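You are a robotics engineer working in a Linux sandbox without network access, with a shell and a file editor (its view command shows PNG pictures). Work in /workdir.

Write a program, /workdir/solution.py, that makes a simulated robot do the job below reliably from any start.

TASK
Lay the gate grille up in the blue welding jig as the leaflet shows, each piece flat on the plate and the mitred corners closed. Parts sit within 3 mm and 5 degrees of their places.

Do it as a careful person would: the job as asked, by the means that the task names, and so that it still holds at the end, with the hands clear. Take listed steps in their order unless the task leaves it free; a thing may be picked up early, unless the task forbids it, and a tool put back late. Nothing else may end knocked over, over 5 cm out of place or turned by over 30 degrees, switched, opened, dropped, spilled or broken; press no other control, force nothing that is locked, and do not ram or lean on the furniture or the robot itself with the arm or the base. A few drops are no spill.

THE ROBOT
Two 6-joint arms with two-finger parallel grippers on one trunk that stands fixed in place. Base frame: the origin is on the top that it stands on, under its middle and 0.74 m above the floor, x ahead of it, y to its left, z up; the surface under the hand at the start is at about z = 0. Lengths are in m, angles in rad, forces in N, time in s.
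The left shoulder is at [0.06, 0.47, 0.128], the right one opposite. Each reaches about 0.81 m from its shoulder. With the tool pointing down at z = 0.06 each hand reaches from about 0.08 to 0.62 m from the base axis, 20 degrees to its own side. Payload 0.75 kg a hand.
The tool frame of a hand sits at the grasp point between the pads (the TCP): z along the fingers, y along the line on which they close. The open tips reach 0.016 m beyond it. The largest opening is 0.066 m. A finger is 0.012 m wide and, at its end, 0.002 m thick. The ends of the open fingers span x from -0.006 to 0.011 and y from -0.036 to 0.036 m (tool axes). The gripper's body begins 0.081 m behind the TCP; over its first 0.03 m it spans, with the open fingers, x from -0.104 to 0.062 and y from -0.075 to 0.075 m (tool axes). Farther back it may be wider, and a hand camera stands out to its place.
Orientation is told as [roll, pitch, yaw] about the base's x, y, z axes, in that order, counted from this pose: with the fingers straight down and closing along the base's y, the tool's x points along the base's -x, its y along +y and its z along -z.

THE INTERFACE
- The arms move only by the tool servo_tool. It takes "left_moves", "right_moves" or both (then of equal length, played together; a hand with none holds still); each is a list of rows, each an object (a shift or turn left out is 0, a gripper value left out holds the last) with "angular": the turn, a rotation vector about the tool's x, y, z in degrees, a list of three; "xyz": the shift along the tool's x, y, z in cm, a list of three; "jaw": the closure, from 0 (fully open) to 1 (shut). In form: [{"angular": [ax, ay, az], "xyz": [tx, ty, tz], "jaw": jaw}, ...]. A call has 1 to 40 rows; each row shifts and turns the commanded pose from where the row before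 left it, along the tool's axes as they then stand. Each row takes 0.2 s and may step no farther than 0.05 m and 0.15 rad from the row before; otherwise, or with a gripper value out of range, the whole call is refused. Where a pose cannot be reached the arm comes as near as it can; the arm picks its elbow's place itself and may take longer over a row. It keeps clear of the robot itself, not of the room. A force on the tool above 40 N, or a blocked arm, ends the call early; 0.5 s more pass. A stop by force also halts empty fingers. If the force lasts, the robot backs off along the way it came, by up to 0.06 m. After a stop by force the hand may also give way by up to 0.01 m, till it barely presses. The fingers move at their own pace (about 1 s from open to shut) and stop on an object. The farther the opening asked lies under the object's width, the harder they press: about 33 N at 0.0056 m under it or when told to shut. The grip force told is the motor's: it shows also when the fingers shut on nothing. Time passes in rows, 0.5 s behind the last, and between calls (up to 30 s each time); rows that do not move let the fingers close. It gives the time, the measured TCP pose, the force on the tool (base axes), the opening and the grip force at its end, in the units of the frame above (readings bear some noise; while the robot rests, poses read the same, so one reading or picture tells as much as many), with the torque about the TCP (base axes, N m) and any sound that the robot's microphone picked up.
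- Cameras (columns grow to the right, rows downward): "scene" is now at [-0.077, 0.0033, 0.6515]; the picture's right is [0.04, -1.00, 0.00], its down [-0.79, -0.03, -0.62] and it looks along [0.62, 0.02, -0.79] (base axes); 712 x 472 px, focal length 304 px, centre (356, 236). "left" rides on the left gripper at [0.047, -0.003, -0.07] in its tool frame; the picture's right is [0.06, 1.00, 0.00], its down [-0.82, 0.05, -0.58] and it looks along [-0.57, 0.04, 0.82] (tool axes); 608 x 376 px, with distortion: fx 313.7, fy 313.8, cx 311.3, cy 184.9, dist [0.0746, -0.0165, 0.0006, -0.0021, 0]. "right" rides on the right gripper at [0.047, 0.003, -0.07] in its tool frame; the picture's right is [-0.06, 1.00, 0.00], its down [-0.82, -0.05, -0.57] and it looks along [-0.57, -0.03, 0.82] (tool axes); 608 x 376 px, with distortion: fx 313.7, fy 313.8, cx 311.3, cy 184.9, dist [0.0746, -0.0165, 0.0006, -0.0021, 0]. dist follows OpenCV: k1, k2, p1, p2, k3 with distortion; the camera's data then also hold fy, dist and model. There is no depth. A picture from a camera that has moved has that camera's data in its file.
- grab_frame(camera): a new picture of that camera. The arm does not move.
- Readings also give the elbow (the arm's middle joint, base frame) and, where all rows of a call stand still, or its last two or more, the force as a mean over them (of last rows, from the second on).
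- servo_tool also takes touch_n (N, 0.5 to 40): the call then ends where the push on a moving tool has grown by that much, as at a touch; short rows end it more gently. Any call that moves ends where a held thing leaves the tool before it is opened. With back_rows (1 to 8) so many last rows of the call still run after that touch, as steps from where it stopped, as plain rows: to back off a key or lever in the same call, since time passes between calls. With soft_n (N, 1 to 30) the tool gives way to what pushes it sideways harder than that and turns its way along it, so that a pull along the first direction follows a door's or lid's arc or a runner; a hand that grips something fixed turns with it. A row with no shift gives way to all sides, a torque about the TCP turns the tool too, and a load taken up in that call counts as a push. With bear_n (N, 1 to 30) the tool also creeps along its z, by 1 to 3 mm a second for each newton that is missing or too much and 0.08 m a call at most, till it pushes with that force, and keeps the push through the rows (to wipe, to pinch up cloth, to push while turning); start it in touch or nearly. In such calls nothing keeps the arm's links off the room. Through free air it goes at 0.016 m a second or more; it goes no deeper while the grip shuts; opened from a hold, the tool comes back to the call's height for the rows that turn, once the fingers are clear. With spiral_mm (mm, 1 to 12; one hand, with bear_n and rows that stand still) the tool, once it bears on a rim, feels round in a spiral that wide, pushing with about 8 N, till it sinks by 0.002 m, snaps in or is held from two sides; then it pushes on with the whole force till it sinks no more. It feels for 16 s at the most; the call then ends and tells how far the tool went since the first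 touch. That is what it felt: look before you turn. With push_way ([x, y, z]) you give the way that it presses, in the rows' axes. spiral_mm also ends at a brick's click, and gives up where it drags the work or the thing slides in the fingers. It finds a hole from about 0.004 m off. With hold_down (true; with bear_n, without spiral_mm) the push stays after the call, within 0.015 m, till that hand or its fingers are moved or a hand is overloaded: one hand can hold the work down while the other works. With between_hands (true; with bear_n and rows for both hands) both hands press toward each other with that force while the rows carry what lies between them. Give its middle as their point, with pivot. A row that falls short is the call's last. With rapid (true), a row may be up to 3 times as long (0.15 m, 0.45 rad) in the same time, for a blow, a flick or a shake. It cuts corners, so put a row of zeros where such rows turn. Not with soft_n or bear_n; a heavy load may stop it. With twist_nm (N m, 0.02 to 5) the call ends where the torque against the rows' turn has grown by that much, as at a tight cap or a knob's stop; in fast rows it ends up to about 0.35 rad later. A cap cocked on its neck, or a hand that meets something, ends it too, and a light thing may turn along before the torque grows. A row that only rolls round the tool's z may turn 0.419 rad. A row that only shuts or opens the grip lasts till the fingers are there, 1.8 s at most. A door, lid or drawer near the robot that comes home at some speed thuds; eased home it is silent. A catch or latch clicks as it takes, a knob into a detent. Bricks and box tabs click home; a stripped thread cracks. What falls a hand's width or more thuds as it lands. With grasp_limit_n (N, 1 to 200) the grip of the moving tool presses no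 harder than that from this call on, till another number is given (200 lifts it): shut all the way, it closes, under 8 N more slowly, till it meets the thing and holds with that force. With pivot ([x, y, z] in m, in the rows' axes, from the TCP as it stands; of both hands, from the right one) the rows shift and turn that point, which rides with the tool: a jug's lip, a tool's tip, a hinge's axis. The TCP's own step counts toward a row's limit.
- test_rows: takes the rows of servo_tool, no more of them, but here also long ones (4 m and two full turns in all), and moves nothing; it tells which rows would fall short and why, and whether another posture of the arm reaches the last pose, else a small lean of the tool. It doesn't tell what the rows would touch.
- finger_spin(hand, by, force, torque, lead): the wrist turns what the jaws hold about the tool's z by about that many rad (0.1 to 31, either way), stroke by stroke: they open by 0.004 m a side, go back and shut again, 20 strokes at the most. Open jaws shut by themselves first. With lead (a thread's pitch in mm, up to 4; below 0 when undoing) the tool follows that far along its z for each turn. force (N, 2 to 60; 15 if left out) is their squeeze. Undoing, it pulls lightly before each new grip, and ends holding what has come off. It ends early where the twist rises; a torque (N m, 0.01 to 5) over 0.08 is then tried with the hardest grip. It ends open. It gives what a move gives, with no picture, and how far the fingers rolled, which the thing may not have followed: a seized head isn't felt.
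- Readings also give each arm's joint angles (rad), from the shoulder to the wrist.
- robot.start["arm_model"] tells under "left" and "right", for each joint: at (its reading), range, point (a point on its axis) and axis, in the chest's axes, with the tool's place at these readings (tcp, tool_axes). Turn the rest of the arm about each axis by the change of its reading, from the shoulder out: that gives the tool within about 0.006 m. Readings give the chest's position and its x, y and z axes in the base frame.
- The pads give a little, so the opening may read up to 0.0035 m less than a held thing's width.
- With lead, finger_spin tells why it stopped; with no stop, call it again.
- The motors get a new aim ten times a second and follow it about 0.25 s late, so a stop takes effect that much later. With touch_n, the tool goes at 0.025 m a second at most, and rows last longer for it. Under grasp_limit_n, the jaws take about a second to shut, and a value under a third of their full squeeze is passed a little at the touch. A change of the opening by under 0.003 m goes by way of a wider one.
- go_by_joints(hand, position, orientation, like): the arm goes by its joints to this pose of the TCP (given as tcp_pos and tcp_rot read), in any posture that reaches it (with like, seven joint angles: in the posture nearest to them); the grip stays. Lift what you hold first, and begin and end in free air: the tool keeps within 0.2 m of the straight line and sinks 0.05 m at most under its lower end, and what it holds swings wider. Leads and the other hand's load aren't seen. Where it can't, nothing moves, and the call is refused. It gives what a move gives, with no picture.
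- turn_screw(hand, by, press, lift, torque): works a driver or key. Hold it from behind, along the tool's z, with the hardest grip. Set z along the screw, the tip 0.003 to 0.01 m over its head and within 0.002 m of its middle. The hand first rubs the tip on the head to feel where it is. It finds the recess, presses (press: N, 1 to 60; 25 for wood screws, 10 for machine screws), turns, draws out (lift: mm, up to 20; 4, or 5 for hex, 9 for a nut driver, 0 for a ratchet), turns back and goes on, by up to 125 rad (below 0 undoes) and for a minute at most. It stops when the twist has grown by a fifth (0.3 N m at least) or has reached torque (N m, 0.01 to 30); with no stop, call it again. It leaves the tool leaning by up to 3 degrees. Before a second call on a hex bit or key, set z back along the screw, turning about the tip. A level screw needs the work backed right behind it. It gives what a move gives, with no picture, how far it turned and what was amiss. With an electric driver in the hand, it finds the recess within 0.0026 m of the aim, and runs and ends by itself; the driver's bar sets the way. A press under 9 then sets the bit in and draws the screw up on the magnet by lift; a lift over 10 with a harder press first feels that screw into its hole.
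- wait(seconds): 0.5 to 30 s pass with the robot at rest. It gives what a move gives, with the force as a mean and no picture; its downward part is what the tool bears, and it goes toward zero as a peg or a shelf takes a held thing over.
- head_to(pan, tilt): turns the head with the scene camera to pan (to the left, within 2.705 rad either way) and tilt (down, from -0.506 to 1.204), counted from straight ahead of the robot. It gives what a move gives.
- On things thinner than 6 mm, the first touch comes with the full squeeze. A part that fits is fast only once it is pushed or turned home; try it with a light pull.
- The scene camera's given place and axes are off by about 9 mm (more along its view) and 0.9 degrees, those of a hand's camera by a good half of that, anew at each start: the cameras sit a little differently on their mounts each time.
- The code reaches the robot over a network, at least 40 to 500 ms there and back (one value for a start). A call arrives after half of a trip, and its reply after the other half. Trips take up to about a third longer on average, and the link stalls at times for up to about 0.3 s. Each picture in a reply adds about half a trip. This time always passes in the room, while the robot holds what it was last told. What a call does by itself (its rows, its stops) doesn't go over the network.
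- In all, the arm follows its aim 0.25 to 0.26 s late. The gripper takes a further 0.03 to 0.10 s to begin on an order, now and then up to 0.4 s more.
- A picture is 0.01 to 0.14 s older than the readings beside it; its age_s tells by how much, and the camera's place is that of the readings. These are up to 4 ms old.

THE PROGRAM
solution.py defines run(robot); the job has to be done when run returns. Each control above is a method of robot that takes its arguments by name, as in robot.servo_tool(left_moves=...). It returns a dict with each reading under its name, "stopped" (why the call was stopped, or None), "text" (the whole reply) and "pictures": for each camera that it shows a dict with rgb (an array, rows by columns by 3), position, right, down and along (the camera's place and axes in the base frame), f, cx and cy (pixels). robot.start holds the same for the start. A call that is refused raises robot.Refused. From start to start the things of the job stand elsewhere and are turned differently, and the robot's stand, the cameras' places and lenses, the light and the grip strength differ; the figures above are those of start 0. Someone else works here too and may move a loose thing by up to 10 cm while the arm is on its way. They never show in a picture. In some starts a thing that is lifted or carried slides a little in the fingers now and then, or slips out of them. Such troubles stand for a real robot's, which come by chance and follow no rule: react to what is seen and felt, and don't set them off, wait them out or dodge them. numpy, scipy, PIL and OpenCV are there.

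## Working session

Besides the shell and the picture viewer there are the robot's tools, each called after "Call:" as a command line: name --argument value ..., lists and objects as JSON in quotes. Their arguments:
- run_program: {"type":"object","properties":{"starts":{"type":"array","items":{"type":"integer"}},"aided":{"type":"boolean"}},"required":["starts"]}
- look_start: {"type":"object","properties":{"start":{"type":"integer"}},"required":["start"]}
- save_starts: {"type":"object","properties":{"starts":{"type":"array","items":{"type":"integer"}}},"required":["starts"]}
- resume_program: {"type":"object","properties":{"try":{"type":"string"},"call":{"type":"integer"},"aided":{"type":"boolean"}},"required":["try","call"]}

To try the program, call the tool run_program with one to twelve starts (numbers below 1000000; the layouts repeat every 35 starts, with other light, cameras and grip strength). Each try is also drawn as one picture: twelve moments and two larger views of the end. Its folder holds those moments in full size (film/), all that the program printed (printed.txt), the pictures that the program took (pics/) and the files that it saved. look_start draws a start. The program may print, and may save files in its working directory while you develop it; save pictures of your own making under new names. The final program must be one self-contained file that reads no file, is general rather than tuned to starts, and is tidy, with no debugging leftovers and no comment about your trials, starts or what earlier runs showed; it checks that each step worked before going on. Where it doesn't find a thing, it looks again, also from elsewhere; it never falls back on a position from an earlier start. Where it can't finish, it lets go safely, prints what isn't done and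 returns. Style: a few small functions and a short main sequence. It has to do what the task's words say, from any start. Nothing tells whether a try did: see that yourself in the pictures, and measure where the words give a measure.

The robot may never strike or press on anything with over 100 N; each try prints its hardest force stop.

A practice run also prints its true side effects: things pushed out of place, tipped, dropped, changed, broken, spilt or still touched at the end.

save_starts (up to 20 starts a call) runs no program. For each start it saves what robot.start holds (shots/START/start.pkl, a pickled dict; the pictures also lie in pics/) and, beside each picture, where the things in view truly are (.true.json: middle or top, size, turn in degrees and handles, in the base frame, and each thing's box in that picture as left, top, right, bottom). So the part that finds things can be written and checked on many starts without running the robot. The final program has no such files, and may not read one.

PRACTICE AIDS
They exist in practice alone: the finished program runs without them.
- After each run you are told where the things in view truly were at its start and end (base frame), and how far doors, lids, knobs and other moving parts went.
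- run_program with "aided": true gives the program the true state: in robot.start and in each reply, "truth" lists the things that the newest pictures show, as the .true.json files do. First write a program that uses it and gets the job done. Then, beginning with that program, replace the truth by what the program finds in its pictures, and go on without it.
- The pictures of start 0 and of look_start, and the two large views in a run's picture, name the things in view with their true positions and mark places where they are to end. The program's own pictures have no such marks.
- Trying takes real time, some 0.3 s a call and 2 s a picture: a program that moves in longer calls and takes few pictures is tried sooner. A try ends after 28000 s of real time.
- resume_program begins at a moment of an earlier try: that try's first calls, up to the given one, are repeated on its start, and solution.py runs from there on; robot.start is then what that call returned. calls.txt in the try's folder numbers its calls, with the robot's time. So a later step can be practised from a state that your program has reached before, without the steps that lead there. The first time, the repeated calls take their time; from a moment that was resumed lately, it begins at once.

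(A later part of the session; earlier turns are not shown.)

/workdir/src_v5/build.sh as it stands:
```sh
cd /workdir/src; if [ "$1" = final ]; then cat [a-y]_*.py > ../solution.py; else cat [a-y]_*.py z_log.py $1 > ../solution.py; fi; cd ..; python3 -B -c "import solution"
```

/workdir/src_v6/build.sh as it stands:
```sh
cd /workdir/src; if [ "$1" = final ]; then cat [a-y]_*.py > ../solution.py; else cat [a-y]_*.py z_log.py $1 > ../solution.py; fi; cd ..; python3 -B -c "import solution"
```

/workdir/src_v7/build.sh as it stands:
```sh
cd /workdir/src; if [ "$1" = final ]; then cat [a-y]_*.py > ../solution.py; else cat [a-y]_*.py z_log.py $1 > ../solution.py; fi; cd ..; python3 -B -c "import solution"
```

```bash
cd /workdir; sed -n 1081,1578p solution.py
```

```text
    pose, found = refine(views, piece, part.pose, others)
    if found > SEEN and place_near(bench, piece, pose, (4, 4, 4)) is not None:
        return pose, found
    for reach in (0.015, 0.06):
        rival = locate(views, piece, part.pose, reach, floors(bench, part.pose), others)
        if rival[1] > found + 0.04:
            pose, found = rival
        if found > CLEAR:
            break
    return pose @ TURNED_OVER if on_its_side(pose) and pose[:3, 0] @ part.pose[:3, 0] < 0 else pose, found


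def glance(bench, views, pieces):
    """Marks the parts of these kinds that the views should show in their places, but do not."""
    for part in bench.parts:
        showing = [view for view in views if view.sees(apply(part.pose, part.piece.points)).mean() > 0.7]
        if showing and part.place is not None and part.piece in pieces:
            pose, found = fit(showing, part.piece, part.pose, [MM] * 3 + [0.01] * 3, (4, 3, 2),
                              others=bench.pieces(part))
            part.unsure |= found < 0.25 or apart(pose, part.pose) > 0.002


def mitre_gap(views, pose, end):
    """The gap at one end of a short tube, from the dark line that it shows between the bevels."""
    across, widths = np.arange(-6, 6.01, 0.1), []
    mitre = pose @ level(end * (SHORT_TUBE.length - SHORT_TUBE.width) / 2, 0, SHORT_TUBE.height / 2, -end * np.pi / 4)
    points = apply(mitre, box(across, np.linspace(-6, 6, 9), (0,)) * MM)
    for view in views:
        if view.sees(points).all():
            shades = np.exp(sample(view.tones, view.project(points).reshape(len(across), -1, 2))[..., 0]).mean(1)
            darkness = np.linspace(shades[0], shades[-1], len(shades)) - shades
            widths.append(0.1 * (darkness > darkness.max() / 2).sum())
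    return max(min(widths, default=0) - 0.8, 0) * MM


def review(bench, part, arm=None):
    """Finds anew where a part and the things beside it lie; one that has gone is struck off."""
    piece, views, part.unsure = part.piece, [], False
    for least in (CLEAR, bench.enough(piece)):
        views += two_views(bench, piece, part.pose, arm, views)
        pose, found = relocate(bench, part, views)
        if found > bench.enough(piece):
            in_jig = over(JIG, bench.jig, np.array([pose[:3, 3], part.pose[:3, 3]])).all()
            part.pose = levelled(views, piece, pose, bench.pieces(part), in_jig)
        if found > least:
            part.place, bench.last_seen = place_near(bench, piece, part.pose, tolerances(part)), part
            part.slot = None if piece.hollow else place_near(bench, piece, part.pose, (10, 4, 3.2))
            if piece is SHORT_TUBE and part.place is not None:
                part.gap = max(mitre_gap(views, part.pose, end) for end in (1, -1))
            bench.boards = [refit_board(views, board, bench.pieces())
                            if over(BOARD, board, part.pose[:3, 3], 0.07) else board
                            for board in bench.boards_from_afar]
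            glance(bench, views, LEAFLET_ORDER[:LEAFLET_ORDER.index(piece) * in_jig])
            return
    bench.parts.remove(part)
    take_stock(bench)


# ---------------------------------------------------------------- choosing a move

RELAY = 3.0  # what it costs to put a part down on the way and take it anew
TIP_OVER = np.radians(33)  # the tilt from which a tube that lay on its side is let fall flat

Move = collections.namedtuple("Move", "arm pose lean grasp goal")


def grasps(part):
    """Ways to hold a part across from above, as poses of the fingertips on it, with their costs."""
    piece, options = part.piece, []
    farthest = max(abs(piece.corners[:, 0]).min() - 0.007, 0)
    shifts = np.unique(np.clip(np.outer((MM, -MM), (0, 16, 33, 50, 65, 85)), -farthest, farthest))
    depths = list(zip((0.65 * piece.height, 0.0085, 0.0055), (0, 0.6, 2.5) if part.slot is None else (1.5, 0, 0.3)))
    for yaw, shift, pitch, (depth, drawback) in itertools.product(
            (0, np.pi)[:1 + (piece in TUBES)], shifts, (0, 0.2, -0.2, 0.4, -0.4, 0.6, -0.6, 0.75, -0.75), depths):
        options.append((uprights(part.pose) @ frame((shift, 0, piece.height / 2 - depth), (0, pitch, 0))
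                        @ level(yaw=yaw) @ DOWN,
                        drawback * (1 + 600 * abs(shift) * piece.length) + 8 * pitch ** 2
                        + (10000 if piece.hollow else 800) * shift ** 2))
    return map(np.array, zip(*options))


def free_spots(bench, part):
    """Poses in which the part would lie flat and clear of everything, on the table or a board."""
    piece = part.piece
    spine = np.linspace(-1, 1, 9)[:, None] * ((piece.length - piece.width) / 2, 0, 0)
    yaws = np.arange(0, 2 * np.pi / piece.turns - 0.01, np.pi / 6)
    spots = np.array([level(x, y, piece.height / 2, heading(bench.jig) + yaw)
                      for x in np.arange(0.1, 0.46, 0.02) for y in np.arange(-0.4, 0.5, 0.03) for yaw in yaws])
    points = spine @ spots[:, :3, :3].transpose(0, 2, 1) + spots[:, None, :3, 3]
    girth = piece.width * (0.7 if piece.hollow else 0.5) + 0.01
    free = ~over(JIG, bench.jig, points, girth).any(1)
    for board in bench.boards:
        upon = over(BOARD, board, points[:, 1:-1], -girth).all(1)
        free &= upon | ~over(BOARD, board, points, girth).any(1)
        spots[upon, 2, 3] += BOARD_TOP * MM
        points[upon, :, 2] += BOARD_TOP * MM
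    gaps = distance_to(points.reshape(-1, 3), bench.furniture[1:] + bench.pieces(part))
    return spots[free & (gaps.reshape(len(spots), -1).min(1) > min(girth, 0.039))]


def way_out(arm, piece, pose):
    """The shift that takes a piece away from the foot of the arm, where it would catch on the way up."""
    nearest = min((apply(pose, piece.points) - arm.base[:3, 3]) * (1, 1, 0), key=norm)
    return (0.125 * unit(nearest) - nearest) * (norm(nearest) < 0.118)


def lifted(piece, pose):
    """The pose raised so far that the piece clears whatever lies about."""
    return raised(pose, max(0.052 - apply(pose, piece.corners)[:, 2].min(), 0.02))


def carrying_route(bench, arm, part, held, start, goal):
    """A way for the hand to take the part from a lifted pose to above the goal, if there is one."""
    piece = part.piece
    load = np.c_[apply(held, piece.points), np.full(len(piece.points), 0.003)]
    points = np.vstack([hand_points(piece.width), load])
    return next(bench.routes(arm, start @ inv(held), lifted(piece, goal) @ inv(held), points, part), None)


def finger_room(bench, part, pose, grasp, plays=(0.008, 0.0058, 0.004, 0.0025)):
    """The best play to leave between each open finger and the part, and the room around them then."""
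    path = [frame(rise * (pose @ uprights(pose))[:3, 2]) @ pose @ grasp for rise in (0, 0.007, 0.03)]
    best = (0, -1)
    for play in plays:
        if play > min(best) and part.piece.width + 2 * play < OPEN:
            room = bench.room(path, hand_points(part.piece.width + 2 * play), part) + MM
            best = max(best, (play, room), key=min)
    return best


def hold_cost(bench, arm, part, pose, grasp, taking):
    """What it costs beyond the arm's strain to take or leave the part so: infinite if it cannot."""
    tips, above = pose @ grasp, lifted(part.piece, pose) @ grasp
    room = min(finger_room(bench, part, pose, grasp)) if taking else finger_room(bench, part, pose, grasp, [RELEASE])[1]
    if room < 0 or not arm.reaches([tips, above]):
        return np.inf
    if to_polar(arm.side, tips)[1] < 0.21 or norm(tips[:2, 3]) < 0.22:
        inward = frame(0.005 * unit((SHOULDER[arm.side] - tips[:3, 3]) * (1, 1, 0)))
        bench.park(arm)
        if not arm.accepts(list(arm.routes(arm.tips, above))[-2] + [tips, inward @ tips]):
            return np.inf
    failures = sum(other is arm and (abs(between(snag, tips)) < [0.01] * 3 + [0.1] * 3).all()
                   for other, snag in bench.snags)
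    return (max(4 - room / MM, 0) / 2) ** 2 + 2 * failures ** 2


def cheapest(bench, part, goals, lean):
    """The first move of the cheapest way to one of the goals, straight or by way of a free spot.

    The costs run over arm, pose, grasp and the piece's symmetries; only those that a way
    would use are checked for room.
    """
    piece, (holds, hold_costs) = part.piece, grasps(part)
    spots = free_spots(bench, part) @ inv(uprights(part.pose))
    poses = np.concatenate([[part.pose @ lean], goals, spots])[:, None] @ piece.symmetries
    costs = np.array([arm.strain(level(z=0.045) @ poses[:, None] @ holds[::3, None]).repeat(3, 1)
                      for arm in bench.arms], np.float32)
    least, checked, ends = costs.min(3), set(), slice(1, 1 + len(goals))
    near_pole = np.maximum(0.18 - norm(poses[:, 0, :2, 3], axis=1), 0)
    detours = norm(poses[:, 0, :2, 3] - part.pose[:2, 3], axis=1) + 10 * near_pole
    for _ in range(3000):
        start, finish = least[:, 0] + hold_costs, least[:, ends].min(1, initial=np.inf) + hold_costs
        onward = (least + finish[:, None]).min((0, 2)) + RELAY
        onward[ends], onward[0] = 0, np.inf
        totals = (least + start[:, None]).min((0, 2)) + onward + detours
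        to = totals.argmin()
        if totals[to] == np.inf:
            break
        side, hold = np.unravel_index((least[:, to] + start).argmin(), start.shape)
        used = [(side, 0, hold), (side, to, hold)]
        if to > len(goals):
            other, later = np.unravel_index((least[:, to] + finish).argmin(), start.shape)
            used += [(other, 1 + least[other, ends, later].argmin(), later), (other, to, later)]
        used = [(*key, costs[key].argmin()) for key in used]
        if checked.issuperset(used):
            arm, twin, goal = bench.arms[side], piece.symmetries[used[0][3]], poses[to, used[1][3]]
            free = lifted(piece, frame(way_out(arm, piece, part.pose)) @ part.pose @ lean @ twin)
            if carrying_route(bench, arm, part, inv(holds[hold]), free, goal):
                return totals[to], Move(arm, part.pose @ twin, inv(twin) @ lean @ twin, holds[hold], goal)
            costs[used[1]] = np.inf
            least[used[1][:3]] = costs[used[1][:3]].min()
        for key, taking in zip(used, (True, False, False, True)):
            if key not in checked:
                costs[key] += hold_cost(bench, bench.arms[key[0]], part, poses[key[1], key[3]], holds[key[2]], taking)
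                least[key[:3]] = costs[key[:3]].min()
                checked.add(key)
    return np.inf, None


def plan(bench, part, goals):
    """The next move. A part that is hard to get at is taken with a leaning hand, which rolls it a little."""
    least, best = np.inf, None
    for roll in (0, 0.3, -0.3, 0.5, -0.5):
        if least > 4 + 12 * abs(roll):
            cost, move = cheapest(bench, part, goals, frame(turn=(roll, 0, 0)))
            if cost + 12 * abs(roll) < least:
                least, best = cost + 12 * abs(roll), move
    if not best:
        raise Trouble(f"there is no way to take the {part.piece.name}")
    return best


def tipping_poses(bench, part):
    """Poses in which a tube that lies on its side would stand on an edge, ready to fall flat, top up."""
    piece, roll, poses = part.piece, uprights(part.pose), []
    grasp = roll @ level(z=piece.height / 2 - 0.0055) @ DOWN
    for spot in free_spots(bench, part):
        tilted = level(yaw=heading(spot)) @ frame(turn=(-roll[2, 1] * TIP_OVER, 0, 0))
        pose = level(*spot[:2, 3]) @ resting(piece, tilted, spot[2, 3] - piece.height / 2)
        if bench.room([pose @ grasp], hand_points(piece.width), part) > 0:
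            poses.append(pose)
    return np.array(poses).reshape(-1, 4, 4)


def goals_for(bench, part):
    """The free places of its kind, unless it has to be laid flat first."""
    if on_its_side(part.pose):
        return tipping_poses(bench, part)
    taken = [other.place for other in bench.parts if other.piece is part.piece and other is not part]
    return np.array([bench.jig @ place for i, place in enumerate(part.piece.places) if i not in taken])


# ---------------------------------------------------------------- picking up and setting down

FINGERTIPS = np.array([(-0.02, 0, 0), (0.02, 0, 0)])


def last_look(bench, part, move):
    """From just above the part, makes sure that it is still there and measures it once more."""
    piece, guess, above = part.piece, part.pose, raised(part.pose @ move.lean @ move.grasp, 0.05)
    if not any(bench.travel(move.arm, above @ frame((back, 0, 0))) for back in (0.025, 0)):
        raise Trouble(f"there is no way to the {piece.name}")
    view = move.arm.view()
    if piece.hollow:
        guess = scan([view], piece, [level(*-guess[:2, 3]) @ guess], guess[:3, 3] + (0, 0, 0.01), 0.005, MM)[0][1]
    spread = abs(guess[:3, :3].T) @ (0.003, 0.003, 0.0005) * (0.04 / piece.length, 1, 1)
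    pose, found = fit([view], piece, guess, np.r_[spread, [0.01] * 3], (3, 2) if piece.hollow else (8, 5, 3, 2),
                      others=bench.pieces(part))
    if found < 0.3:
        raise Trouble(f"the {piece.name} is not where it was")
    part.pose = pose


def take_hold(bench, part, move):
    """Closes the fingers on the part; gives its pose in the hand, centred and squared by them."""
    arm, pose = move.arm, part.pose @ move.lean
    play, room = finger_room(bench, part, pose, move.grasp)
    goal, up = pose @ move.grasp, (pose @ uprights(pose))[:3, 2]
    arm.opening = part.piece.width + 2 * play
    arm.line(frame(0.032 * up) @ goal)
    arm.settle(frame(0.019 * up) @ goal, FINGERTIPS, max(min(play, room) / 3, MM), 0.003)
    if not (arm.press(frame(0.007 * up) @ goal) and arm.settle(goal, FINGERTIPS, 0.0012, 0.0015, tries=4)):
        raise Trouble(f"the fingers do not get down beside the {part.piece.name}")
    arm.grip(0)
    if not arm.holds(part.piece):
        raise Trouble(f"the fingers did not close on the {part.piece.name}")
    slide, across = between(inv(move.grasp), inv(arm.tips) @ part.pose), abs(move.grasp[:3, 1])
    return inv(move.grasp) @ twist(slide * np.r_[1 - across, across])


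def check_hold(arm, view, piece, held):
    """The part's pose in the hand as the view shows it: it may have slid or swung between the fingers."""
    if not arm.holds(piece):
        raise Trouble(f"the {piece.name} slipped out")
    axes, pads = abs(held[:3, :3].T), level(z=-0.005)
    spread = np.r_[axes @ (0.005, 0.0005, 0.004), axes @ (0.005, 0.1, 0.02)]
    fits = [fit([view], piece, arm.tips @ held, spread, (10, 6, 4, 3))]
    for swing in (0, 0.13, -0.13, 0.26, -0.26, 0.4, -0.4):
        pose, found = fit([view], piece, arm.tips @ pads @ frame(turn=(0, swing, 0)) @ inv(pads) @ held,
                          spread, (24, 16, 10, 6, 4, 3))
        fits.append((pose, found - (0.08 if piece.hollow else 0.2)))
    pose, found = best_of(fits)
    seen = inv(arm.tips) @ pose
    moved = norm(apply(seen, piece.ends) - apply(held, piece.ends), axis=1).max()
    return seen if found > 0.25 and (piece.hollow or moved > MM + 0.015 * piece.length) else held


def draw_out(arm, piece, held):
    start, shift = raised(arm.tips, 0.005), way_out(arm, piece, arm.tips @ held)
    if shift.any():
        arm.follow([start] + [frame(step) @ start for step in steps(0, shift, 0.005)], adapt=False)


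def lift(arm, piece, held):
    """Raises the part clear of its surroundings; gives its pose in the hand."""
    if not arm.holds(piece):
        raise Trouble(f"the {piece.name} slipped out")
    arm.line(lifted(piece, arm.tips @ held) @ inv(held), 0.008)
    held = check_hold(arm, arm.view(), piece, held)
    if apply(arm.tips @ held, piece.corners)[:, 2].min() < 0.044:
        arm.line(lifted(piece, arm.tips @ held) @ inv(held), 0.008)
    return held


def carry(bench, arm, part, held, goal):
    """Brings the lifted part above its goal; gives its pose in the hand and the goal as seen there."""
    piece = part.piece
    path = carrying_route(bench, arm, part, held, arm.tips @ held, goal)
    if not path:
        raise Trouble(f"there is no way to carry the {piece.name}")
    arm.follow(path)
    view = arm.view()
    held = check_hold(arm, view, piece, held)
    if over(JIG, bench.jig, goal[:3, 3]):
        jig, found = sight_jig(view, bench.jig, bench.pieces(part) + [(piece, arm.tips @ held)])
        if found > 0.35:
            goal = jig @ inv(bench.jig) @ goal
    return held, goal


def touch_down(arm, piece, held):
    """Lowers the part straight down until it rests on something."""
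    start = arm.tips
    for depth in np.arange(0.005, apply(start @ held, piece.corners)[:, 2].min() + 0.012, 0.004):
        if not arm.press(raised(start, -depth), most=8):
            return


def stage(bench, goal, out, height, roll=0.0):
    """A place in the jig, moved outward and up by so many mm, and rolled outward edge up."""
    x, y, _ = apply(inv(bench.jig), goal[:3, 3])
    outward = bench.jig[:3, 1] * np.sign(y) if abs(y) > 0.015 else bench.jig[:3, 0] * np.sign(x)
    turn = goal[:3, :3].T @ np.cross(outward, (0, 0, roll))
    return frame(MM * (out * outward + (0, 0, height))) @ goal @ frame(turn=turn)


def enter(bench, arm, piece, held, goal):
    """Brings the part down between its neighbours, from a little outside; tells whether it went in.

    A bar goes into its narrow slot with one edge first. What rests on an edge is swayed off it.
    """
    def tips(step):
        return stage(bench, goal, *step) @ inv(held)

    def slide(out, *rest):
        return any(arm.press(tips((out + sway, *rest))) for sway in (0, 3, -3, 4.5, -4.5))

    if piece.hollow:
        hovers, slides = [(1.5, 26), (1.5, 16), (0, 9)], []
    elif piece is BAR:
        way = 1 if arm.strain(tips((2.5, 27, 0.18))) < arm.strain(tips((-2.5, 27, -0.18))) + 0.3 else -1
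        hovers = [(2.5 * way, 26, 0.18 * way)]
        slides = np.array([(2.5, 16, 0.18), (-3, 15, 0.18), (-2, 10, 0.13), (-0.5, 4, 0.05)]) * (way, 1, way)
    else:
        hovers, slides = [(6, 26), (5.5, 14.5)], [(0, 12.5), (0, 6)]
    ends, aside = apply(held, piece.ends), 0.0008 + 0.004 * piece.length
    return (all(arm.settle(tips(step), ends, aside, 0.002) for step in hovers)
            and all(slide(*step) for step in slides))


def seat(bench, arm, part, held, goal):
    """Sets the part on the plate; tells whether it got down. The last short tube closes the mitres."""
    piece = part.piece
    if part.place is None and not arm.settle(stage(bench, goal, -0.5 * (piece is SHORT_TUBE), 0.7) @ inv(held),
                                             apply(held, piece.ends), 0.0007 + 0.001 * piece.length, 0.0012):
        return False
    if piece is SHORT_TUBE and sum(other.place is not None for other in tubes(bench) if other is not part) == 3:
        arm.press(stage(bench, goal, -4, 0.7) @ inv(held))
    return True


def deliver(bench, arm, part, held, goal):
    """Takes the held part to its goal and sets it down there."""
    for _ in range(3):
        held, target = carry(bench, arm, part, lift(arm, part.piece, held), goal)
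        if not over(JIG, bench.jig, goal[:3, 3]):
            arm.settle(raised(goal, 0.01) @ inv(held), FINGERTIPS, 0.003, 0.003)
            touch_down(arm, part.piece, held)
            return
        if enter(bench, arm, part.piece, held, target) and seat(bench, arm, part, held, target):
            return
    raise Trouble(f"the {part.piece.name} does not go into its place")


def put_back(bench, arm, part, held, tips):
    """Returns a part to where the fingertips took it, or else lowers it where it is."""
    piece = part.piece
    with contextlib.suppress(Trouble):
        held = lift(arm, piece, held)
        carry(bench, arm, part, held, tips @ held)
    part.pose = level(*(arm.tips @ held)[:2, 3], 0.02, heading(arm.tips @ held))
    if arm.holds(piece):
        touch_down(arm, piece, held)


def let_go(arm, piece):
    """Opens the fingers a little, draws them up and off the piece, and opens them wide."""
    for _ in range(3):
        with contextlib.suppress(Trouble):
            arm.relax()
            arm.grip(max(piece.width + 2 * RELEASE, arm.opening))
            arm.line(raised(arm.tips @ level(z=-0.015), 0.003), 0.005)
            arm.line(raised(arm.tips, 0.035))
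            break
    arm.opening = OPEN


def bring(bench, part):
    """Brings a part one move nearer to a place in the jig, and looks how that went.

    One that is already down in its place is only slid the last bit of the way.
    """
    piece = part.piece
    part.tries, part.unsure = part.tries + 1, True
    bench.pushes += part.place is not None
    move = plan(bench, part, goals_for(bench, part) if part.slot is None else part.pose[None])
    arm, part.pose, sag, taken_at = move.arm, move.pose, move.arm.sag, None
    bench.snags.append((arm, move.pose @ move.lean @ move.grasp))
    last_look(bench, part, move)
    for tube in tubes(bench) if over(JIG, bench.jig, move.goal[:3, 3]) else ():
        tube.unsure |= tube.place is not None and SHORT_TUBE in (piece, tube.piece)
    try:
        held = take_hold(bench, part, move)
        draw_out(arm, piece, held)
        taken_at = arm.tips
        bench.snags[-1] = (arm, move.goal @ move.grasp)
        if part.slot is None:
            deliver(bench, arm, part, held, move.goal)
        else:
            place = min(bench.jig @ piece.places[part.slot] @ piece.symmetries, key=lambda twin: norm(twin - move.pose))
            seat(bench, arm, part, held, part.pose @ inv(move.pose) @ place)
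        part.pose, bench.snags, bench.searches = move.goal, bench.snags[:-1], 0
    except Trouble:
        if taken_at is not None:
            put_back(bench, arm, part, held, taken_at)
        raise
    finally:
        arm.sag = sag
        let_go(arm, piece)
    review(bench, part, arm)


# ---------------------------------------------------------------- the job

MOST_STEPS, MOST_SECONDS, MOST_TRIES, MOST_PUSHES = 200, 9000, 14, 4


def unfinished(bench):
    """The kinds of piece that still have an empty place, in the leaflet's order."""
    return [piece for piece in LEAFLET_ORDER
            if len({part.place for part in bench.parts if part.piece is piece} - {None}) < len(piece.places)]


def widest_gap(bench):
    return max(part.gap for part in bench.parts)


def next_part(bench):
    """The part to move next, in the leaflet's order; a missing one is looked for first.

    While a mitre of the full frame gapes, it is the short tube that lies farthest out.
    """
    if not unfinished(bench):
        shorts = [part for part in bench.parts if part.piece is SHORT_TUBE and part.place is not None]
        outermost = max(shorts, key=lambda tube: apart(tube.pose, bench.jig))
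        return outermost if widest_gap(bench) > 0.0012 and bench.pushes < MOST_PUSHES else None
    piece = unfinished(bench)[0]
    if not loose(bench, piece):
        search(bench, piece)
    hopeful = [part for part in loose(bench, piece) if part.tries < MOST_TRIES]
    return min(hopeful, key=lambda part: (part.tries // 4, part is not bench.last_seen), default=None)


def work_on(bench):
    """Does the next thing that the grille needs; tells whether there was one."""
    part = next((part for part in bench.parts if part.unsure), None) or next_part(bench)
    if part and (part.unsure or part is not bench.last_seen):
        review(bench, part)
    elif part:
        bring(bench, part)
    return part is not None


def lay_up(bench):
    for _ in range(MOST_STEPS):
        try:
            if max(arm.reply["clock"] for arm in bench.arms) > MOST_SECONDS or not work_on(bench):
                return
        except (Trouble, bench.robot.Refused) as trouble:
            print(f"Trying again: {trouble}.")


def run(robot):
    bench = Bench(robot)
    try:
        survey(bench)
        for arm in bench.arms:
            calibrate(bench, arm)
        take_stock(bench)
        lay_up(bench)
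    except (Trouble, robot.Refused) as trouble:
        print(f"Giving up: {trouble}.")
    with contextlib.suppress(Trouble, robot.Refused):
        bench.park()
    for piece in unfinished(bench):
        print(f"Not done: a {piece.name} is not in its place.")
    if not unfinished(bench) and widest_gap(bench) > 0.002:
        print("Not done: a mitred corner is still open.")
```

```bash
cd /workdir; cp solution.py /workdir/dev/solution_v7.py; python3 - <<'E'
p='src/h_work.py'
s=open(p).read()
assert s.count("    if found < 0.3:\n")==1
s=s.replace("    if found < 0.3:\n","    if found < (0.3 if piece.hollow else 0.17):\n")
open(p,'w').write(s)
E
sh src/build.sh final; diff solution.py dev/solution_v7.py; python3 -c "import ast;ast.parse(open('solution.py').read())"; md5sum solution.py
```

```text
1319c1319
<     if found < (0.3 if piece.hollow else 0.17):
---
>     if found < 0.3:
ea63026630a6b7d28a7b062523ab94e5  solution.py
```

Call:
run_program --starts '[492,493,494,495,499,504,505,507,509,517,521,522]'

```text
start 492: the program ran to its end; ended at 1526 s after 859 calls; force stops 0; side effects: none; picture: runs/024_start492/film.png
truly, at the start (base frame, m): blue welding jig middle [0.285, 0.06, 0.012], turned -90.0 degrees; grille ring middle [0.109, 0.036, 0.01], turned -160.0 degrees; grille ring middle [0.301, -0.174, 0.025], turned 179.0 degrees; grille ring middle [0.142, -0.33, 0.01], turned -62.0 degrees; grille ring middle [0.203, -0.131, 0.025], turned 150.0 degrees; grille diamond middle [0.406, -0.2, 0.019], turned -90.0 degrees; grille diamond middle [0.119, -0.071, 0.01], turned -178.0 degrees; grille bar middle [0.422, -0.383, 0.008], turned -106.0 degrees; grille bar middle [0.313, -0.407, 0.016], turned 128.0 degrees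; long mitred tube middle [0.204, 0.355, 0.025], turned -90.0 degrees; long mitred tube middle [0.258, 0.355, 0.025], turned -90.0 degrees; short mitred tube middle [0.384, 0.413, 0.025], turned 90.0 degrees; short mitred tube middle [0.138, 0.269, 0.01], turned -92.0 degrees; ring board middle [0.285, -0.235, 0.008], turned -90.0 degrees; leaflet middle [0.5, 0.06, 0.133], turned -90.0 degrees; tube board middle [0.285, 0.355, 0.008], turned -90.0 degrees
truly, at the end (base frame, m): blue welding jig middle [0.285, 0.06, 0.012], turned -90.0 degrees; grille ring middle [0.257, 0.131, 0.022], turned 154.0 degrees; grille ring middle [0.312, -0.011, 0.022], turned 178.0 degrees; grille ring middle [0.257, -0.011, 0.022], turned -49.0 degrees; grille ring middle [0.313, 0.131, 0.022], turned -152.0 degrees; grille diamond middle [0.312, 0.059, 0.022], turned -45.0 degrees; grille diamond middle [0.258, 0.059, 0.022], turned 135.0 degrees; grille bar middle [0.285, 0.024, 0.02], turned -180.0 degrees; grille bar middle [0.285, 0.095, 0.02], turned 0.0 degrees; long mitred tube middle [0.219, 0.06, 0.022], turned -90.0 degrees; long mitred tube middle [0.351, 0.059, 0.022], turned 90.0 degrees; short mitred tube middle [0.284, -0.048, 0.022], turned 0.0 degrees; short mitred tube middle [0.286, 0.168, 0.022], turned -180.0 degrees

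start 493: the program ran to its end; ended at 1286 s after 837 calls; force stops 0; side effects: none; picture: runs/024_start493/film.png
truly, at the start (base frame, m): blue welding jig middle [0.335, -0.09, 0.012], turned -90.0 degrees; grille ring middle [0.296, -0.569, 0.01], turned -35.0 degrees; grille ring middle [0.191, -0.276, 0.01], turned -5.0 degrees; grille ring middle [0.369, -0.362, 0.025], turned -13.0 degrees; grille ring middle [0.192, -0.152, 0.01], turned 67.0 degrees; grille diamond middle [0.501, -0.502, 0.01], turned 153.0 degrees; grille diamond middle [0.508, -0.376, 0.01], turned 95.0 degrees; grille bar middle [0.159, -0.36, 0.008], turned -31.0 degrees; grille bar middle [0.409, -0.485, 0.023], turned -112.0 degrees; long mitred tube middle [0.207, 0.212, 0.02], turned -78.0 degrees; long mitred tube middle [0.326, 0.308, 0.025], turned 86.0 degrees; short mitred tube middle [0.508, 0.208, 0.01], turned -70.0 degrees; short mitred tube middle [0.395, 0.162, 0.025], turned 82.0 degrees; ring board middle [0.335, -0.385, 0.008], turned -90.0 degrees; leaflet middle [0.55, -0.09, 0.133], turned -90.0 degrees; tube board middle [0.332, 0.223, 0.008], turned -89.0 degrees
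truly, at the end (base frame, m): blue welding jig middle [0.335, -0.09, 0.012], turned -90.0 degrees; grille ring middle [0.308, -0.161, 0.022], turned 39.0 degrees; grille ring middle [0.363, -0.161, 0.022], turned -3.0 degrees; grille ring middle [0.363, -0.019, 0.022], turned 33.0 degrees; grille ring middle [0.308, -0.019, 0.022], turned 37.0 degrees; grille diamond middle [0.308, -0.089, 0.022], turned 135.0 degrees; grille diamond middle [0.362, -0.09, 0.022], turned -135.0 degrees; grille bar middle [0.335, -0.054, 0.02], turned 180.0 degrees; grille bar middle [0.335, -0.126, 0.02], turned -180.0 degrees; long mitred tube middle [0.269, -0.089, 0.022], turned -90.0 degrees; long mitred tube middle [0.401, -0.09, 0.022], turned 90.0 degrees; short mitred tube middle [0.335, 0.019, 0.022], turned -180.0 degrees; short mitred tube middle [0.336, -0.198, 0.022], turned 0.0 degrees
Trying again: right arm: stopped in row 8 (right hand): the held thing left the tool.
Trying again: right arm: fell short.

start 494: the program ran to its end; ended at 1539 s after 771 calls; force stops 0; side effects: none; picture: runs/024_start494/film.png
truly, at the start (base frame, m): blue welding jig middle [0.335, 0.01, 0.012], turned -90.0 degrees; grille ring middle [0.175, -0.137, 0.01], turned -28.0 degrees; grille ring middle [0.266, -0.262, 0.025], turned -86.0 degrees; grille ring middle [0.382, -0.18, 0.025], turned -5.0 degrees; grille ring middle [0.175, -0.221, 0.01], turned 11.0 degrees; grille diamond middle [0.155, -0.059, 0.01], turned -164.0 degrees; grille diamond middle [0.163, -0.345, 0.01], turned 163.0 degrees; grille bar middle [0.343, -0.445, 0.008], turned -172.0 degrees; grille bar middle [0.481, -0.311, 0.008], turned 126.0 degrees; long mitred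 tube middle [0.172, 0.246, 0.01], turned -79.0 degrees; long mitred tube middle [0.255, 0.407, 0.025], turned -98.0 degrees; short mitred tube middle [0.358, 0.308, 0.025], turned -91.0 degrees; short mitred tube middle [0.461, 0.323, 0.022], turned 11.0 degrees; ring board middle [0.335, -0.285, 0.008], turned -90.0 degrees; tube board middle [0.331, 0.308, 0.008], turned -91.0 degrees; leaflet middle [0.55, 0.01, 0.133], turned -90.0 degrees
truly, at the end (base frame, m): blue welding jig middle [0.335, 0.01, 0.012], turned -90.0 degrees; grille ring middle [0.307, -0.061, 0.022], turned -40.0 degrees; grille ring middle [0.363, 0.081, 0.022], turned 64.0 degrees; grille ring middle [0.308, 0.081, 0.022], turned 11.0 degrees; grille ring middle [0.363, -0.061, 0.022], turned -22.0 degrees; grille diamond middle [0.362, 0.009, 0.022], turned -135.0 degrees; grille diamond middle [0.308, 0.009, 0.022], turned 135.0 degrees; grille bar middle [0.335, -0.026, 0.02], turned -180.0 degrees; grille bar middle [0.336, 0.046, 0.02], turned 0.0 degrees; long mitred tube middle [0.401, 0.01, 0.022], turned 90.0 degrees; long mitred tube middle [0.269, 0.011, 0.022], turned -90.0 degrees; short mitred tube middle [0.335, 0.118, 0.022], turned -180.0 degrees; short mitred tube middle [0.336, -0.098, 0.022], turned 0.0 degrees
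Trying again: right arm: stopped in row 8 (right hand): the held thing left the tool.

start 495: the program ran to its end; ended at 1569 s after 771 calls; force stops 0; side effects: none; picture: runs/024_start495/film.png
truly, at the start (base frame, m): blue welding jig middle [0.335, 0.01, 0.012], turned -90.0 degrees; grille ring middle [0.181, -0.004, 0.01], turned -8.0 degrees; grille ring middle [0.376, -0.396, 0.025], turned 78.0 degrees; grille ring middle [0.399, -0.197, 0.025], turned -7.0 degrees; grille ring middle [0.292, -0.448, 0.01], turned 173.0 degrees; grille diamond middle [0.204, -0.267, 0.01], turned 9.0 degrees; grille diamond middle [0.468, -0.419, 0.01], turned -178.0 degrees; grille bar middle [0.199, -0.358, 0.008], turned -105.0 degrees; grille bar middle [0.157, -0.2, 0.008], turned -164.0 degrees; long mitred tube middle [0.256, 0.381, 0.025], turned -96.0 degrees; long mitred tube middle [0.308, 0.305, 0.025], turned -90.0 degrees; short mitred tube middle [0.165, 0.297, 0.01], turned 50.0 degrees; short mitred tube middle [0.409, 0.404, 0.025], turned -69.0 degrees; ring board middle [0.335, -0.285, 0.008], turned -90.0 degrees; tube board middle [0.335, 0.305, 0.008], turned -90.0 degrees; leaflet middle [0.551, 0.024, 0.133], turned -90.0 degrees
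truly, at the end (base frame, m): blue welding jig middle [0.335, 0.01, 0.012], turned -90.0 degrees; grille ring middle [0.308, 0.082, 0.022], turned 11.0 degrees; grille ring middle [0.363, 0.081, 0.022], turned -101.0 degrees; grille ring middle [0.362, -0.061, 0.022], turned -33.0 degrees; grille ring middle [0.308, -0.061, 0.022], turned -173.0 degrees; grille diamond middle [0.308, 0.009, 0.022], turned 45.0 degrees; grille diamond middle [0.362, 0.01, 0.022], turned -45.0 degrees; grille bar middle [0.335, -0.026, 0.02], turned -180.0 degrees; grille bar middle [0.335, 0.046, 0.02], turned 0.0 degrees; long mitred tube middle [0.4, 0.011, 0.022], turned 90.0 degrees; long mitred tube middle [0.269, 0.011, 0.022], turned -90.0 degrees; short mitred tube middle [0.335, 0.119, 0.022], turned -180.0 degrees; short mitred tube middle [0.335, -0.098, 0.022], turned 0.0 degrees
Trying again: the long tube is not where it was.

start 499: the program ran to its end; ended at 1733 s after 805 calls; force stops 0; side effects: none; picture: runs/024_start499/film.png
truly, at the start (base frame, m): blue welding jig middle [0.273, 0.001, 0.012], turned -5.0 degrees; grille ring middle [0.174, -0.222, 0.01], turned -165.0 degrees; grille ring middle [0.283, -0.47, 0.01], turned 44.0 degrees; grille ring middle [0.259, -0.252, 0.025], turned -110.0 degrees; grille ring middle [0.338, -0.371, 0.025], turned -112.0 degrees; grille diamond middle [0.202, -0.341, 0.01], turned 11.0 degrees; grille diamond middle [0.414, -0.438, 0.018], turned -127.0 degrees; grille bar middle [0.51, -0.399, 0.008], turned 6.0 degrees; grille bar middle [0.423, -0.322, 0.023], turned -93.0 degrees; long mitred tube middle [0.162, 0.274, 0.01], turned -67.0 degrees; long mitred tube middle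 [0.308, 0.305, 0.025], turned -90.0 degrees; short mitred tube middle [0.362, 0.305, 0.025], turned -90.0 degrees; short mitred tube middle [0.459, 0.306, 0.01], turned -86.0 degrees; ring board middle [0.335, -0.285, 0.008], turned -90.0 degrees; leaflet middle [0.55, 0.01, 0.133], turned -90.0 degrees; tube board middle [0.335, 0.305, 0.008], turned -90.0 degrees
truly, at the end (base frame, m): blue welding jig middle [0.273, 0.001, 0.012], turned -5.0 degrees; grille ring middle [0.199, -0.02, 0.022], turned -130.0 degrees; grille ring middle [0.341, -0.033, 0.022], turned 99.0 degrees; grille ring middle [0.204, 0.034, 0.022], turned -89.0 degrees; grille ring middle [0.347, 0.023, 0.022], turned 158.0 degrees; grille diamond middle [0.271, -0.026, 0.022], turned 40.0 degrees; grille diamond middle [0.276, 0.028, 0.022], turned -49.0 degrees; grille bar middle [0.308, -0.002, 0.02], turned 85.0 degrees; grille bar middle [0.238, 0.004, 0.02], turned -95.0 degrees; long mitred tube middle [0.267, -0.064, 0.022], turned -5.0 degrees; long mitred tube middle [0.278, 0.067, 0.022], turned 175.0 degrees; short mitred tube middle [0.165, 0.011, 0.022], turned -95.0 degrees; short mitred tube middle [0.382, -0.008, 0.022], turned 84.0 degrees
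Trying again: right arm: stopped in row 9 (right hand): the held thing left the tool.
Trying again: the long tube slipped out.

start 504: the program ran to its end; ended at 1554 s after 855 calls; force stops 0; side effects: none; picture: runs/024_start504/film.png
truly, at the start (base frame, m): blue welding jig middle [0.285, 0.11, 0.012], turned -90.0 degrees; grille ring middle [0.284, -0.324, 0.021], turned 31.0 degrees; grille ring middle [0.434, -0.245, 0.01], turned 116.0 degrees; grille ring middle [0.263, -0.23, 0.025], turned 13.0 degrees; grille ring middle [0.464, -0.156, 0.01], turned 21.0 degrees; grille diamond middle [0.169, -0.2, 0.022], turned 43.0 degrees; grille diamond middle [0.142, -0.088, 0.01], turned -28.0 degrees; grille bar middle [0.37, -0.115, 0.023], turned -90.0 degrees; grille bar middle [0.415, -0.338, 0.008], turned 173.0 degrees; long mitred tube middle [0.204, 0.405, 0.025], turned -90.0 degrees; long mitred tube middle [0.258, 0.405, 0.025], turned -90.0 degrees; short mitred tube middle [0.312, 0.405, 0.025], turned -90.0 degrees; short mitred tube middle [0.413, 0.455, 0.021], turned 133.0 degrees; tube board middle [0.285, 0.405, 0.008], turned -90.0 degrees; leaflet middle [0.5, 0.11, 0.133], turned -90.0 degrees
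truly, at the end (base frame, m): blue welding jig middle [0.285, 0.11, 0.012], turned -90.0 degrees; grille ring middle [0.313, 0.181, 0.022], turned 170.0 degrees; grille ring middle [0.258, 0.039, 0.022], turned 126.0 degrees; grille ring middle [0.257, 0.181, 0.022], turned 75.0 degrees; grille ring middle [0.313, 0.039, 0.022], turned -85.0 degrees; grille diamond middle [0.258, 0.109, 0.022], turned 135.0 degrees; grille diamond middle [0.312, 0.109, 0.022], turned 45.0 degrees; grille bar middle [0.286, 0.074, 0.02], turned 180.0 degrees; grille bar middle [0.285, 0.145, 0.02], turned 0.0 degrees; long mitred tube middle [0.219, 0.111, 0.022], turned -90.0 degrees; long mitred tube middle [0.35, 0.11, 0.022], turned 90.0 degrees; short mitred tube middle [0.284, 0.219, 0.022], turned 179.0 degrees; short mitred tube middle [0.285, 0.002, 0.022], turned 0.0 degrees; tube board middle [0.285, 0.405, 0.008], turned -90.0 degrees

start 505: the program ran to its end; ended at 2138 s after 1057 calls; force stops 0; side effects: none; picture: runs/024_start505/film.png
truly, at the start (base frame, m): blue welding jig middle [0.335, 0.21, 0.012], turned -90.0 degrees; grille ring middle [0.178, -0.015, 0.01], turned -95.0 degrees; grille ring middle [0.297, -0.033, 0.025], turned 16.0 degrees; grille ring middle [0.481, -0.102, 0.01], turned -40.0 degrees; grille ring middle [0.168, 0.076, 0.01], turned 45.0 degrees; grille diamond middle [0.18, -0.18, 0.01], turned 2.0 degrees; grille diamond middle [0.391, -0.159, 0.025], turned 98.0 degrees; grille bar middle [0.38, -0.254, 0.008], turned -162.0 degrees; grille bar middle [0.245, -0.238, 0.008], turned -6.0 degrees; long mitred tube middle [0.18, 0.546, 0.01], turned -85.0 degrees; long mitred tube middle [0.318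, 0.576, 0.025], turned 90.0 degrees; short mitred tube middle [0.358, 0.512, 0.025], turned -89.0 degrees; short mitred tube middle [0.469, 0.533, 0.019], turned 57.0 degrees; tube board middle [0.331, 0.511, 0.008], turned -89.0 degrees; leaflet middle [0.55, 0.21, 0.133], turned -90.0 degrees; ring board middle [0.333, -0.074, 0.008], turned -91.0 degrees
truly, at the end (base frame, m): blue welding jig middle [0.335, 0.21, 0.012], turned -90.0 degrees; grille ring middle [0.363, 0.282, 0.022], turned -55.0 degrees; grille ring middle [0.362, 0.139, 0.022], turned 45.0 degrees; grille ring middle [0.308, 0.139, 0.022], turned -12.0 degrees; grille ring middle [0.308, 0.282, 0.022], turned 75.0 degrees; grille diamond middle [0.362, 0.209, 0.022], turned 45.0 degrees; grille diamond middle [0.308, 0.21, 0.022], turned 135.0 degrees; grille bar middle [0.335, 0.174, 0.02], turned 0.0 degrees; grille bar middle [0.335, 0.245, 0.02], turned 180.0 degrees; long mitred tube middle [0.401, 0.211, 0.022], turned 90.0 degrees; long mitred tube middle [0.269, 0.211, 0.022], turned -90.0 degrees; short mitred tube middle [0.335, 0.319, 0.022], turned 180.0 degrees; short mitred tube middle [0.334, 0.102, 0.022], turned 0.0 degrees; tube board middle [0.331, 0.511, 0.008], turned -89.0 degrees
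Trying again: the bar is not where it was.

start 507: the program ran to its end; ended at 1335 s after 815 calls; force stops 0; side effects: none; picture: runs/024_start507/film.png
truly, at the start (base frame, m): blue welding jig middle [0.335, 0.01, 0.012], turned -90.0 degrees; grille ring middle [0.354, -0.279, 0.025], turned -4.0 degrees; grille ring middle [0.248, -0.379, 0.025], turned 37.0 degrees; grille ring middle [0.176, -0.184, 0.01], turned -77.0 degrees; grille ring middle [0.443, -0.421, 0.018], turned 166.0 degrees; grille diamond middle [0.198, -0.081, 0.01], turned -147.0 degrees; grille diamond middle [0.389, -0.191, 0.025], turned 174.0 degrees; grille bar middle [0.343, -0.469, 0.008], turned -167.0 degrees; grille bar middle [0.163, -0.288, 0.008], turned -85.0 degrees; long mitred tube middle [0.268, 0.289, 0.025], turned -87.0 degrees; long mitred tube middle [0.18, 0.224, 0.01], turned -103.0 degrees; short mitred tube middle [0.509, 0.298, 0.01], turned -131.0 degrees; short mitred tube middle [0.351, 0.309, 0.025], turned 128.0 degrees; tube board middle [0.335, 0.305, 0.008], turned -90.0 degrees; leaflet middle [0.55, 0.01, 0.133], turned -90.0 degrees; ring board middle [0.335, -0.285, 0.008], turned -90.0 degrees
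truly, at the end (base frame, m): blue welding jig middle [0.335, 0.01, 0.012], turned -90.0 degrees; grille ring middle [0.363, 0.081, 0.022], turned 162.0 degrees; grille ring middle [0.307, 0.082, 0.022], turned 80.0 degrees; grille ring middle [0.308, -0.061, 0.022], turned -108.0 degrees; grille ring middle [0.363, -0.061, 0.022], turned -135.0 degrees; grille diamond middle [0.308, 0.009, 0.022], turned -135.0 degrees; grille diamond middle [0.362, 0.009, 0.022], turned -135.0 degrees; grille bar middle [0.335, -0.026, 0.02], turned -180.0 degrees; grille bar middle [0.335, 0.046, 0.02], turned 0.0 degrees; long mitred tube middle [0.27, 0.011, 0.022], turned -90.0 degrees; long mitred tube middle [0.401, 0.011, 0.022], turned 90.0 degrees; short mitred tube middle [0.336, -0.098, 0.022], turned 0.0 degrees; short mitred tube middle [0.335, 0.119, 0.022], turned -180.0 degrees

start 509: the program ran to its end; ended at 1620 s after 894 calls; force stops 0; side effects: none; picture: runs/024_start509/film.png
truly, at the start (base frame, m): blue welding jig middle [0.335, 0.11, 0.012], turned -90.0 degrees; grille ring middle [0.265, -0.297, 0.025], turned 164.0 degrees; grille ring middle [0.192, -0.187, 0.01], turned -65.0 degrees; grille ring middle [0.19, 0.158, 0.01], turned -55.0 degrees; grille ring middle [0.167, -0.077, 0.01], turned 25.0 degrees; grille diamond middle [0.366, -0.362, 0.01], turned -28.0 degrees; grille diamond middle [0.467, -0.165, 0.017], turned -170.0 degrees; grille bar middle [0.305, -0.138, 0.023], turned -174.0 degrees; grille bar middle [0.468, -0.32, 0.008], turned 97.0 degrees; long mitred tube middle [0.255, 0.493, 0.025], turned 92.0 degrees; long mitred tube middle [0.224, 0.299, 0.025], turned -10.0 degrees; short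 mitred tube middle [0.343, 0.483, 0.025], turned -96.0 degrees; short mitred tube middle [0.452, 0.48, 0.022], turned 163.0 degrees; ring board middle [0.335, -0.185, 0.008], turned -90.0 degrees; leaflet middle [0.551, 0.124, 0.133], turned -90.0 degrees; tube board middle [0.321, 0.408, 0.008], turned -91.0 degrees
truly, at the end (base frame, m): blue welding jig middle [0.335, 0.11, 0.012], turned -90.0 degrees; grille ring middle [0.307, 0.039, 0.022], turned -61.0 degrees; grille ring middle [0.363, 0.181, 0.022], turned -8.0 degrees; grille ring middle [0.308, 0.181, 0.022], turned -42.0 degrees; grille ring middle [0.363, 0.039, 0.022], turned 50.0 degrees; grille diamond middle [0.308, 0.11, 0.022], turned -45.0 degrees; grille diamond middle [0.362, 0.109, 0.022], turned 135.0 degrees; grille bar middle [0.335, 0.075, 0.02], turned 0.0 degrees; grille bar middle [0.335, 0.146, 0.02], turned 179.0 degrees; long mitred tube middle [0.269, 0.111, 0.022], turned -90.0 degrees; long mitred tube middle [0.401, 0.11, 0.022], turned 90.0 degrees; short mitred tube middle [0.335, 0.002, 0.022], turned 0.0 degrees; short mitred tube middle [0.334, 0.219, 0.022], turned 180.0 degrees; tube board middle [0.321, 0.408, 0.008], turned -91.0 degrees
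Trying again: the fingers did not close on the bar.

start 517: the program ran to its end; ended at 1636 s after 982 calls; force stops 0; side effects: none; picture: runs/024_start517/film.png
truly, at the start (base frame, m): blue welding jig middle [0.248, 0.022, 0.012], turned 175.0 degrees; grille ring middle [0.449, -0.254, 0.01], turned 0.0 degrees; grille ring middle [0.281, -0.359, 0.025], turned 109.0 degrees; grille ring middle [0.131, -0.197, 0.01], turned 33.0 degrees; grille ring middle [0.364, -0.303, 0.025], turned 81.0 degrees; grille diamond middle [0.207, -0.383, 0.019], turned -151.0 degrees; grille diamond middle [0.427, -0.362, 0.01], turned -4.0 degrees; grille bar middle [0.37, -0.165, 0.023], turned -90.0 degrees; grille bar middle [0.129, -0.321, 0.016], turned -160.0 degrees; long mitred tube middle [0.189, 0.405, 0.025], turned -88.0 degrees; long mitred tube middle [0.258, 0.355, 0.025], turned -90.0 degrees; short mitred tube middle [0.37, 0.409, 0.025], turned -33.0 degrees; short mitred tube middle [0.127, 0.252, 0.01], turned 88.0 degrees; leaflet middle [0.503, 0.04, 0.133], turned -90.0 degrees; tube board middle [0.285, 0.355, 0.008], turned -90.0 degrees; ring board middle [0.285, -0.235, 0.008], turned -90.0 degrees
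truly, at the end (base frame, m): blue welding jig middle [0.248, 0.022, 0.012], turned 175.0 degrees; grille ring middle [0.178, 0.055, 0.022], turned 86.0 degrees; grille ring middle [0.174, 0.001, 0.022], turned 152.0 degrees; grille ring middle [0.317, -0.011, 0.022], turned 17.0 degrees; grille ring middle [0.321, 0.044, 0.022], turned 121.0 degrees; grille diamond middle [0.25, 0.049, 0.022], turned 130.0 degrees; grille diamond middle [0.246, -0.005, 0.022], turned 40.0 degrees; grille bar middle [0.213, 0.026, 0.02], turned -95.0 degrees; grille bar middle [0.284, 0.02, 0.02], turned 86.0 degrees; long mitred tube middle [0.242, -0.042, 0.022], turned -5.0 degrees; long mitred tube middle [0.253, 0.088, 0.022], turned 175.0 degrees; short mitred tube middle [0.139, 0.032, 0.022], turned -95.0 degrees; short mitred tube middle [0.356, 0.014, 0.022], turned 85.0 degrees
Trying again: left arm: stopped in row 15 (left hand): the held thing left the tool.

start 521: the program ran to its end; ended at 1784 s after 865 calls; force stops 0; side effects: none; picture: runs/024_start521/film.png
truly, at the start (base frame, m): 
truly, at the end (base frame, m): 
Not done: a mitred corner is still open.

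start 522: the program ran to its end; ended at 1834 s after 972 calls; force stops 0; side effects: none; picture: runs/024_start522/film.png
truly, at the start (base frame, m): blue welding jig middle [0.286, -0.034, 0.012], turned 1.0 degrees; grille ring middle [0.323, -0.394, 0.025], turned -165.0 degrees; grille ring middle [0.204, -0.348, 0.018], turned -121.0 degrees; grille ring middle [0.35, -0.2, 0.025], turned -90.0 degrees; grille ring middle [0.277, -0.208, 0.025], turned 177.0 degrees; grille diamond middle [0.228, -0.425, 0.017], turned 51.0 degrees; grille diamond middle [0.403, -0.405, 0.025], turned -21.0 degrees; grille bar middle [0.349, -0.307, 0.023], turned 29.0 degrees; grille bar middle [0.514, -0.344, 0.008], turned 52.0 degrees; long mitred tube middle [0.241, 0.316, 0.025], turned -90.0 degrees; long mitred tube middle [0.307, 0.23, 0.025], turned -87.0 degrees; short mitred tube middle [0.175, 0.335, 0.01], turned -86.0 degrees; short mitred tube middle [0.461, 0.372, 0.02], turned 148.0 degrees; ring board middle [0.335, -0.285, 0.008], turned -90.0 degrees; leaflet middle [0.55, 0.01, 0.133], turned -90.0 degrees; tube board middle [0.322, 0.316, 0.008], turned -90.0 degrees
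truly, at the end (base frame, m): blue welding jig middle [0.286, -0.034, 0.012], turned 1.0 degrees; grille ring middle [0.356, -0.005, 0.022], turned -119.0 degrees; grille ring middle [0.214, -0.008, 0.022], turned -125.0 degrees; grille ring middle [0.358, -0.06, 0.022], turned -75.0 degrees; grille ring middle [0.215, -0.063, 0.022], turned -169.0 degrees; grille diamond middle [0.286, -0.007, 0.022], turned 136.0 degrees; grille diamond middle [0.287, -0.061, 0.022], turned 46.0 degrees; grille bar middle [0.252, -0.035, 0.02], turned 91.0 degrees; grille bar middle [0.322, -0.034, 0.02], turned -89.0 degrees; long mitred tube middle [0.285, 0.032, 0.022], turned -179.0 degrees; long mitred tube middle [0.287, -0.1, 0.022], turned 1.0 degrees; short mitred tube middle [0.176, -0.035, 0.022], turned -89.0 degrees; short mitred tube middle [0.394, -0.032, 0.022], turned 91.0 degrees
```

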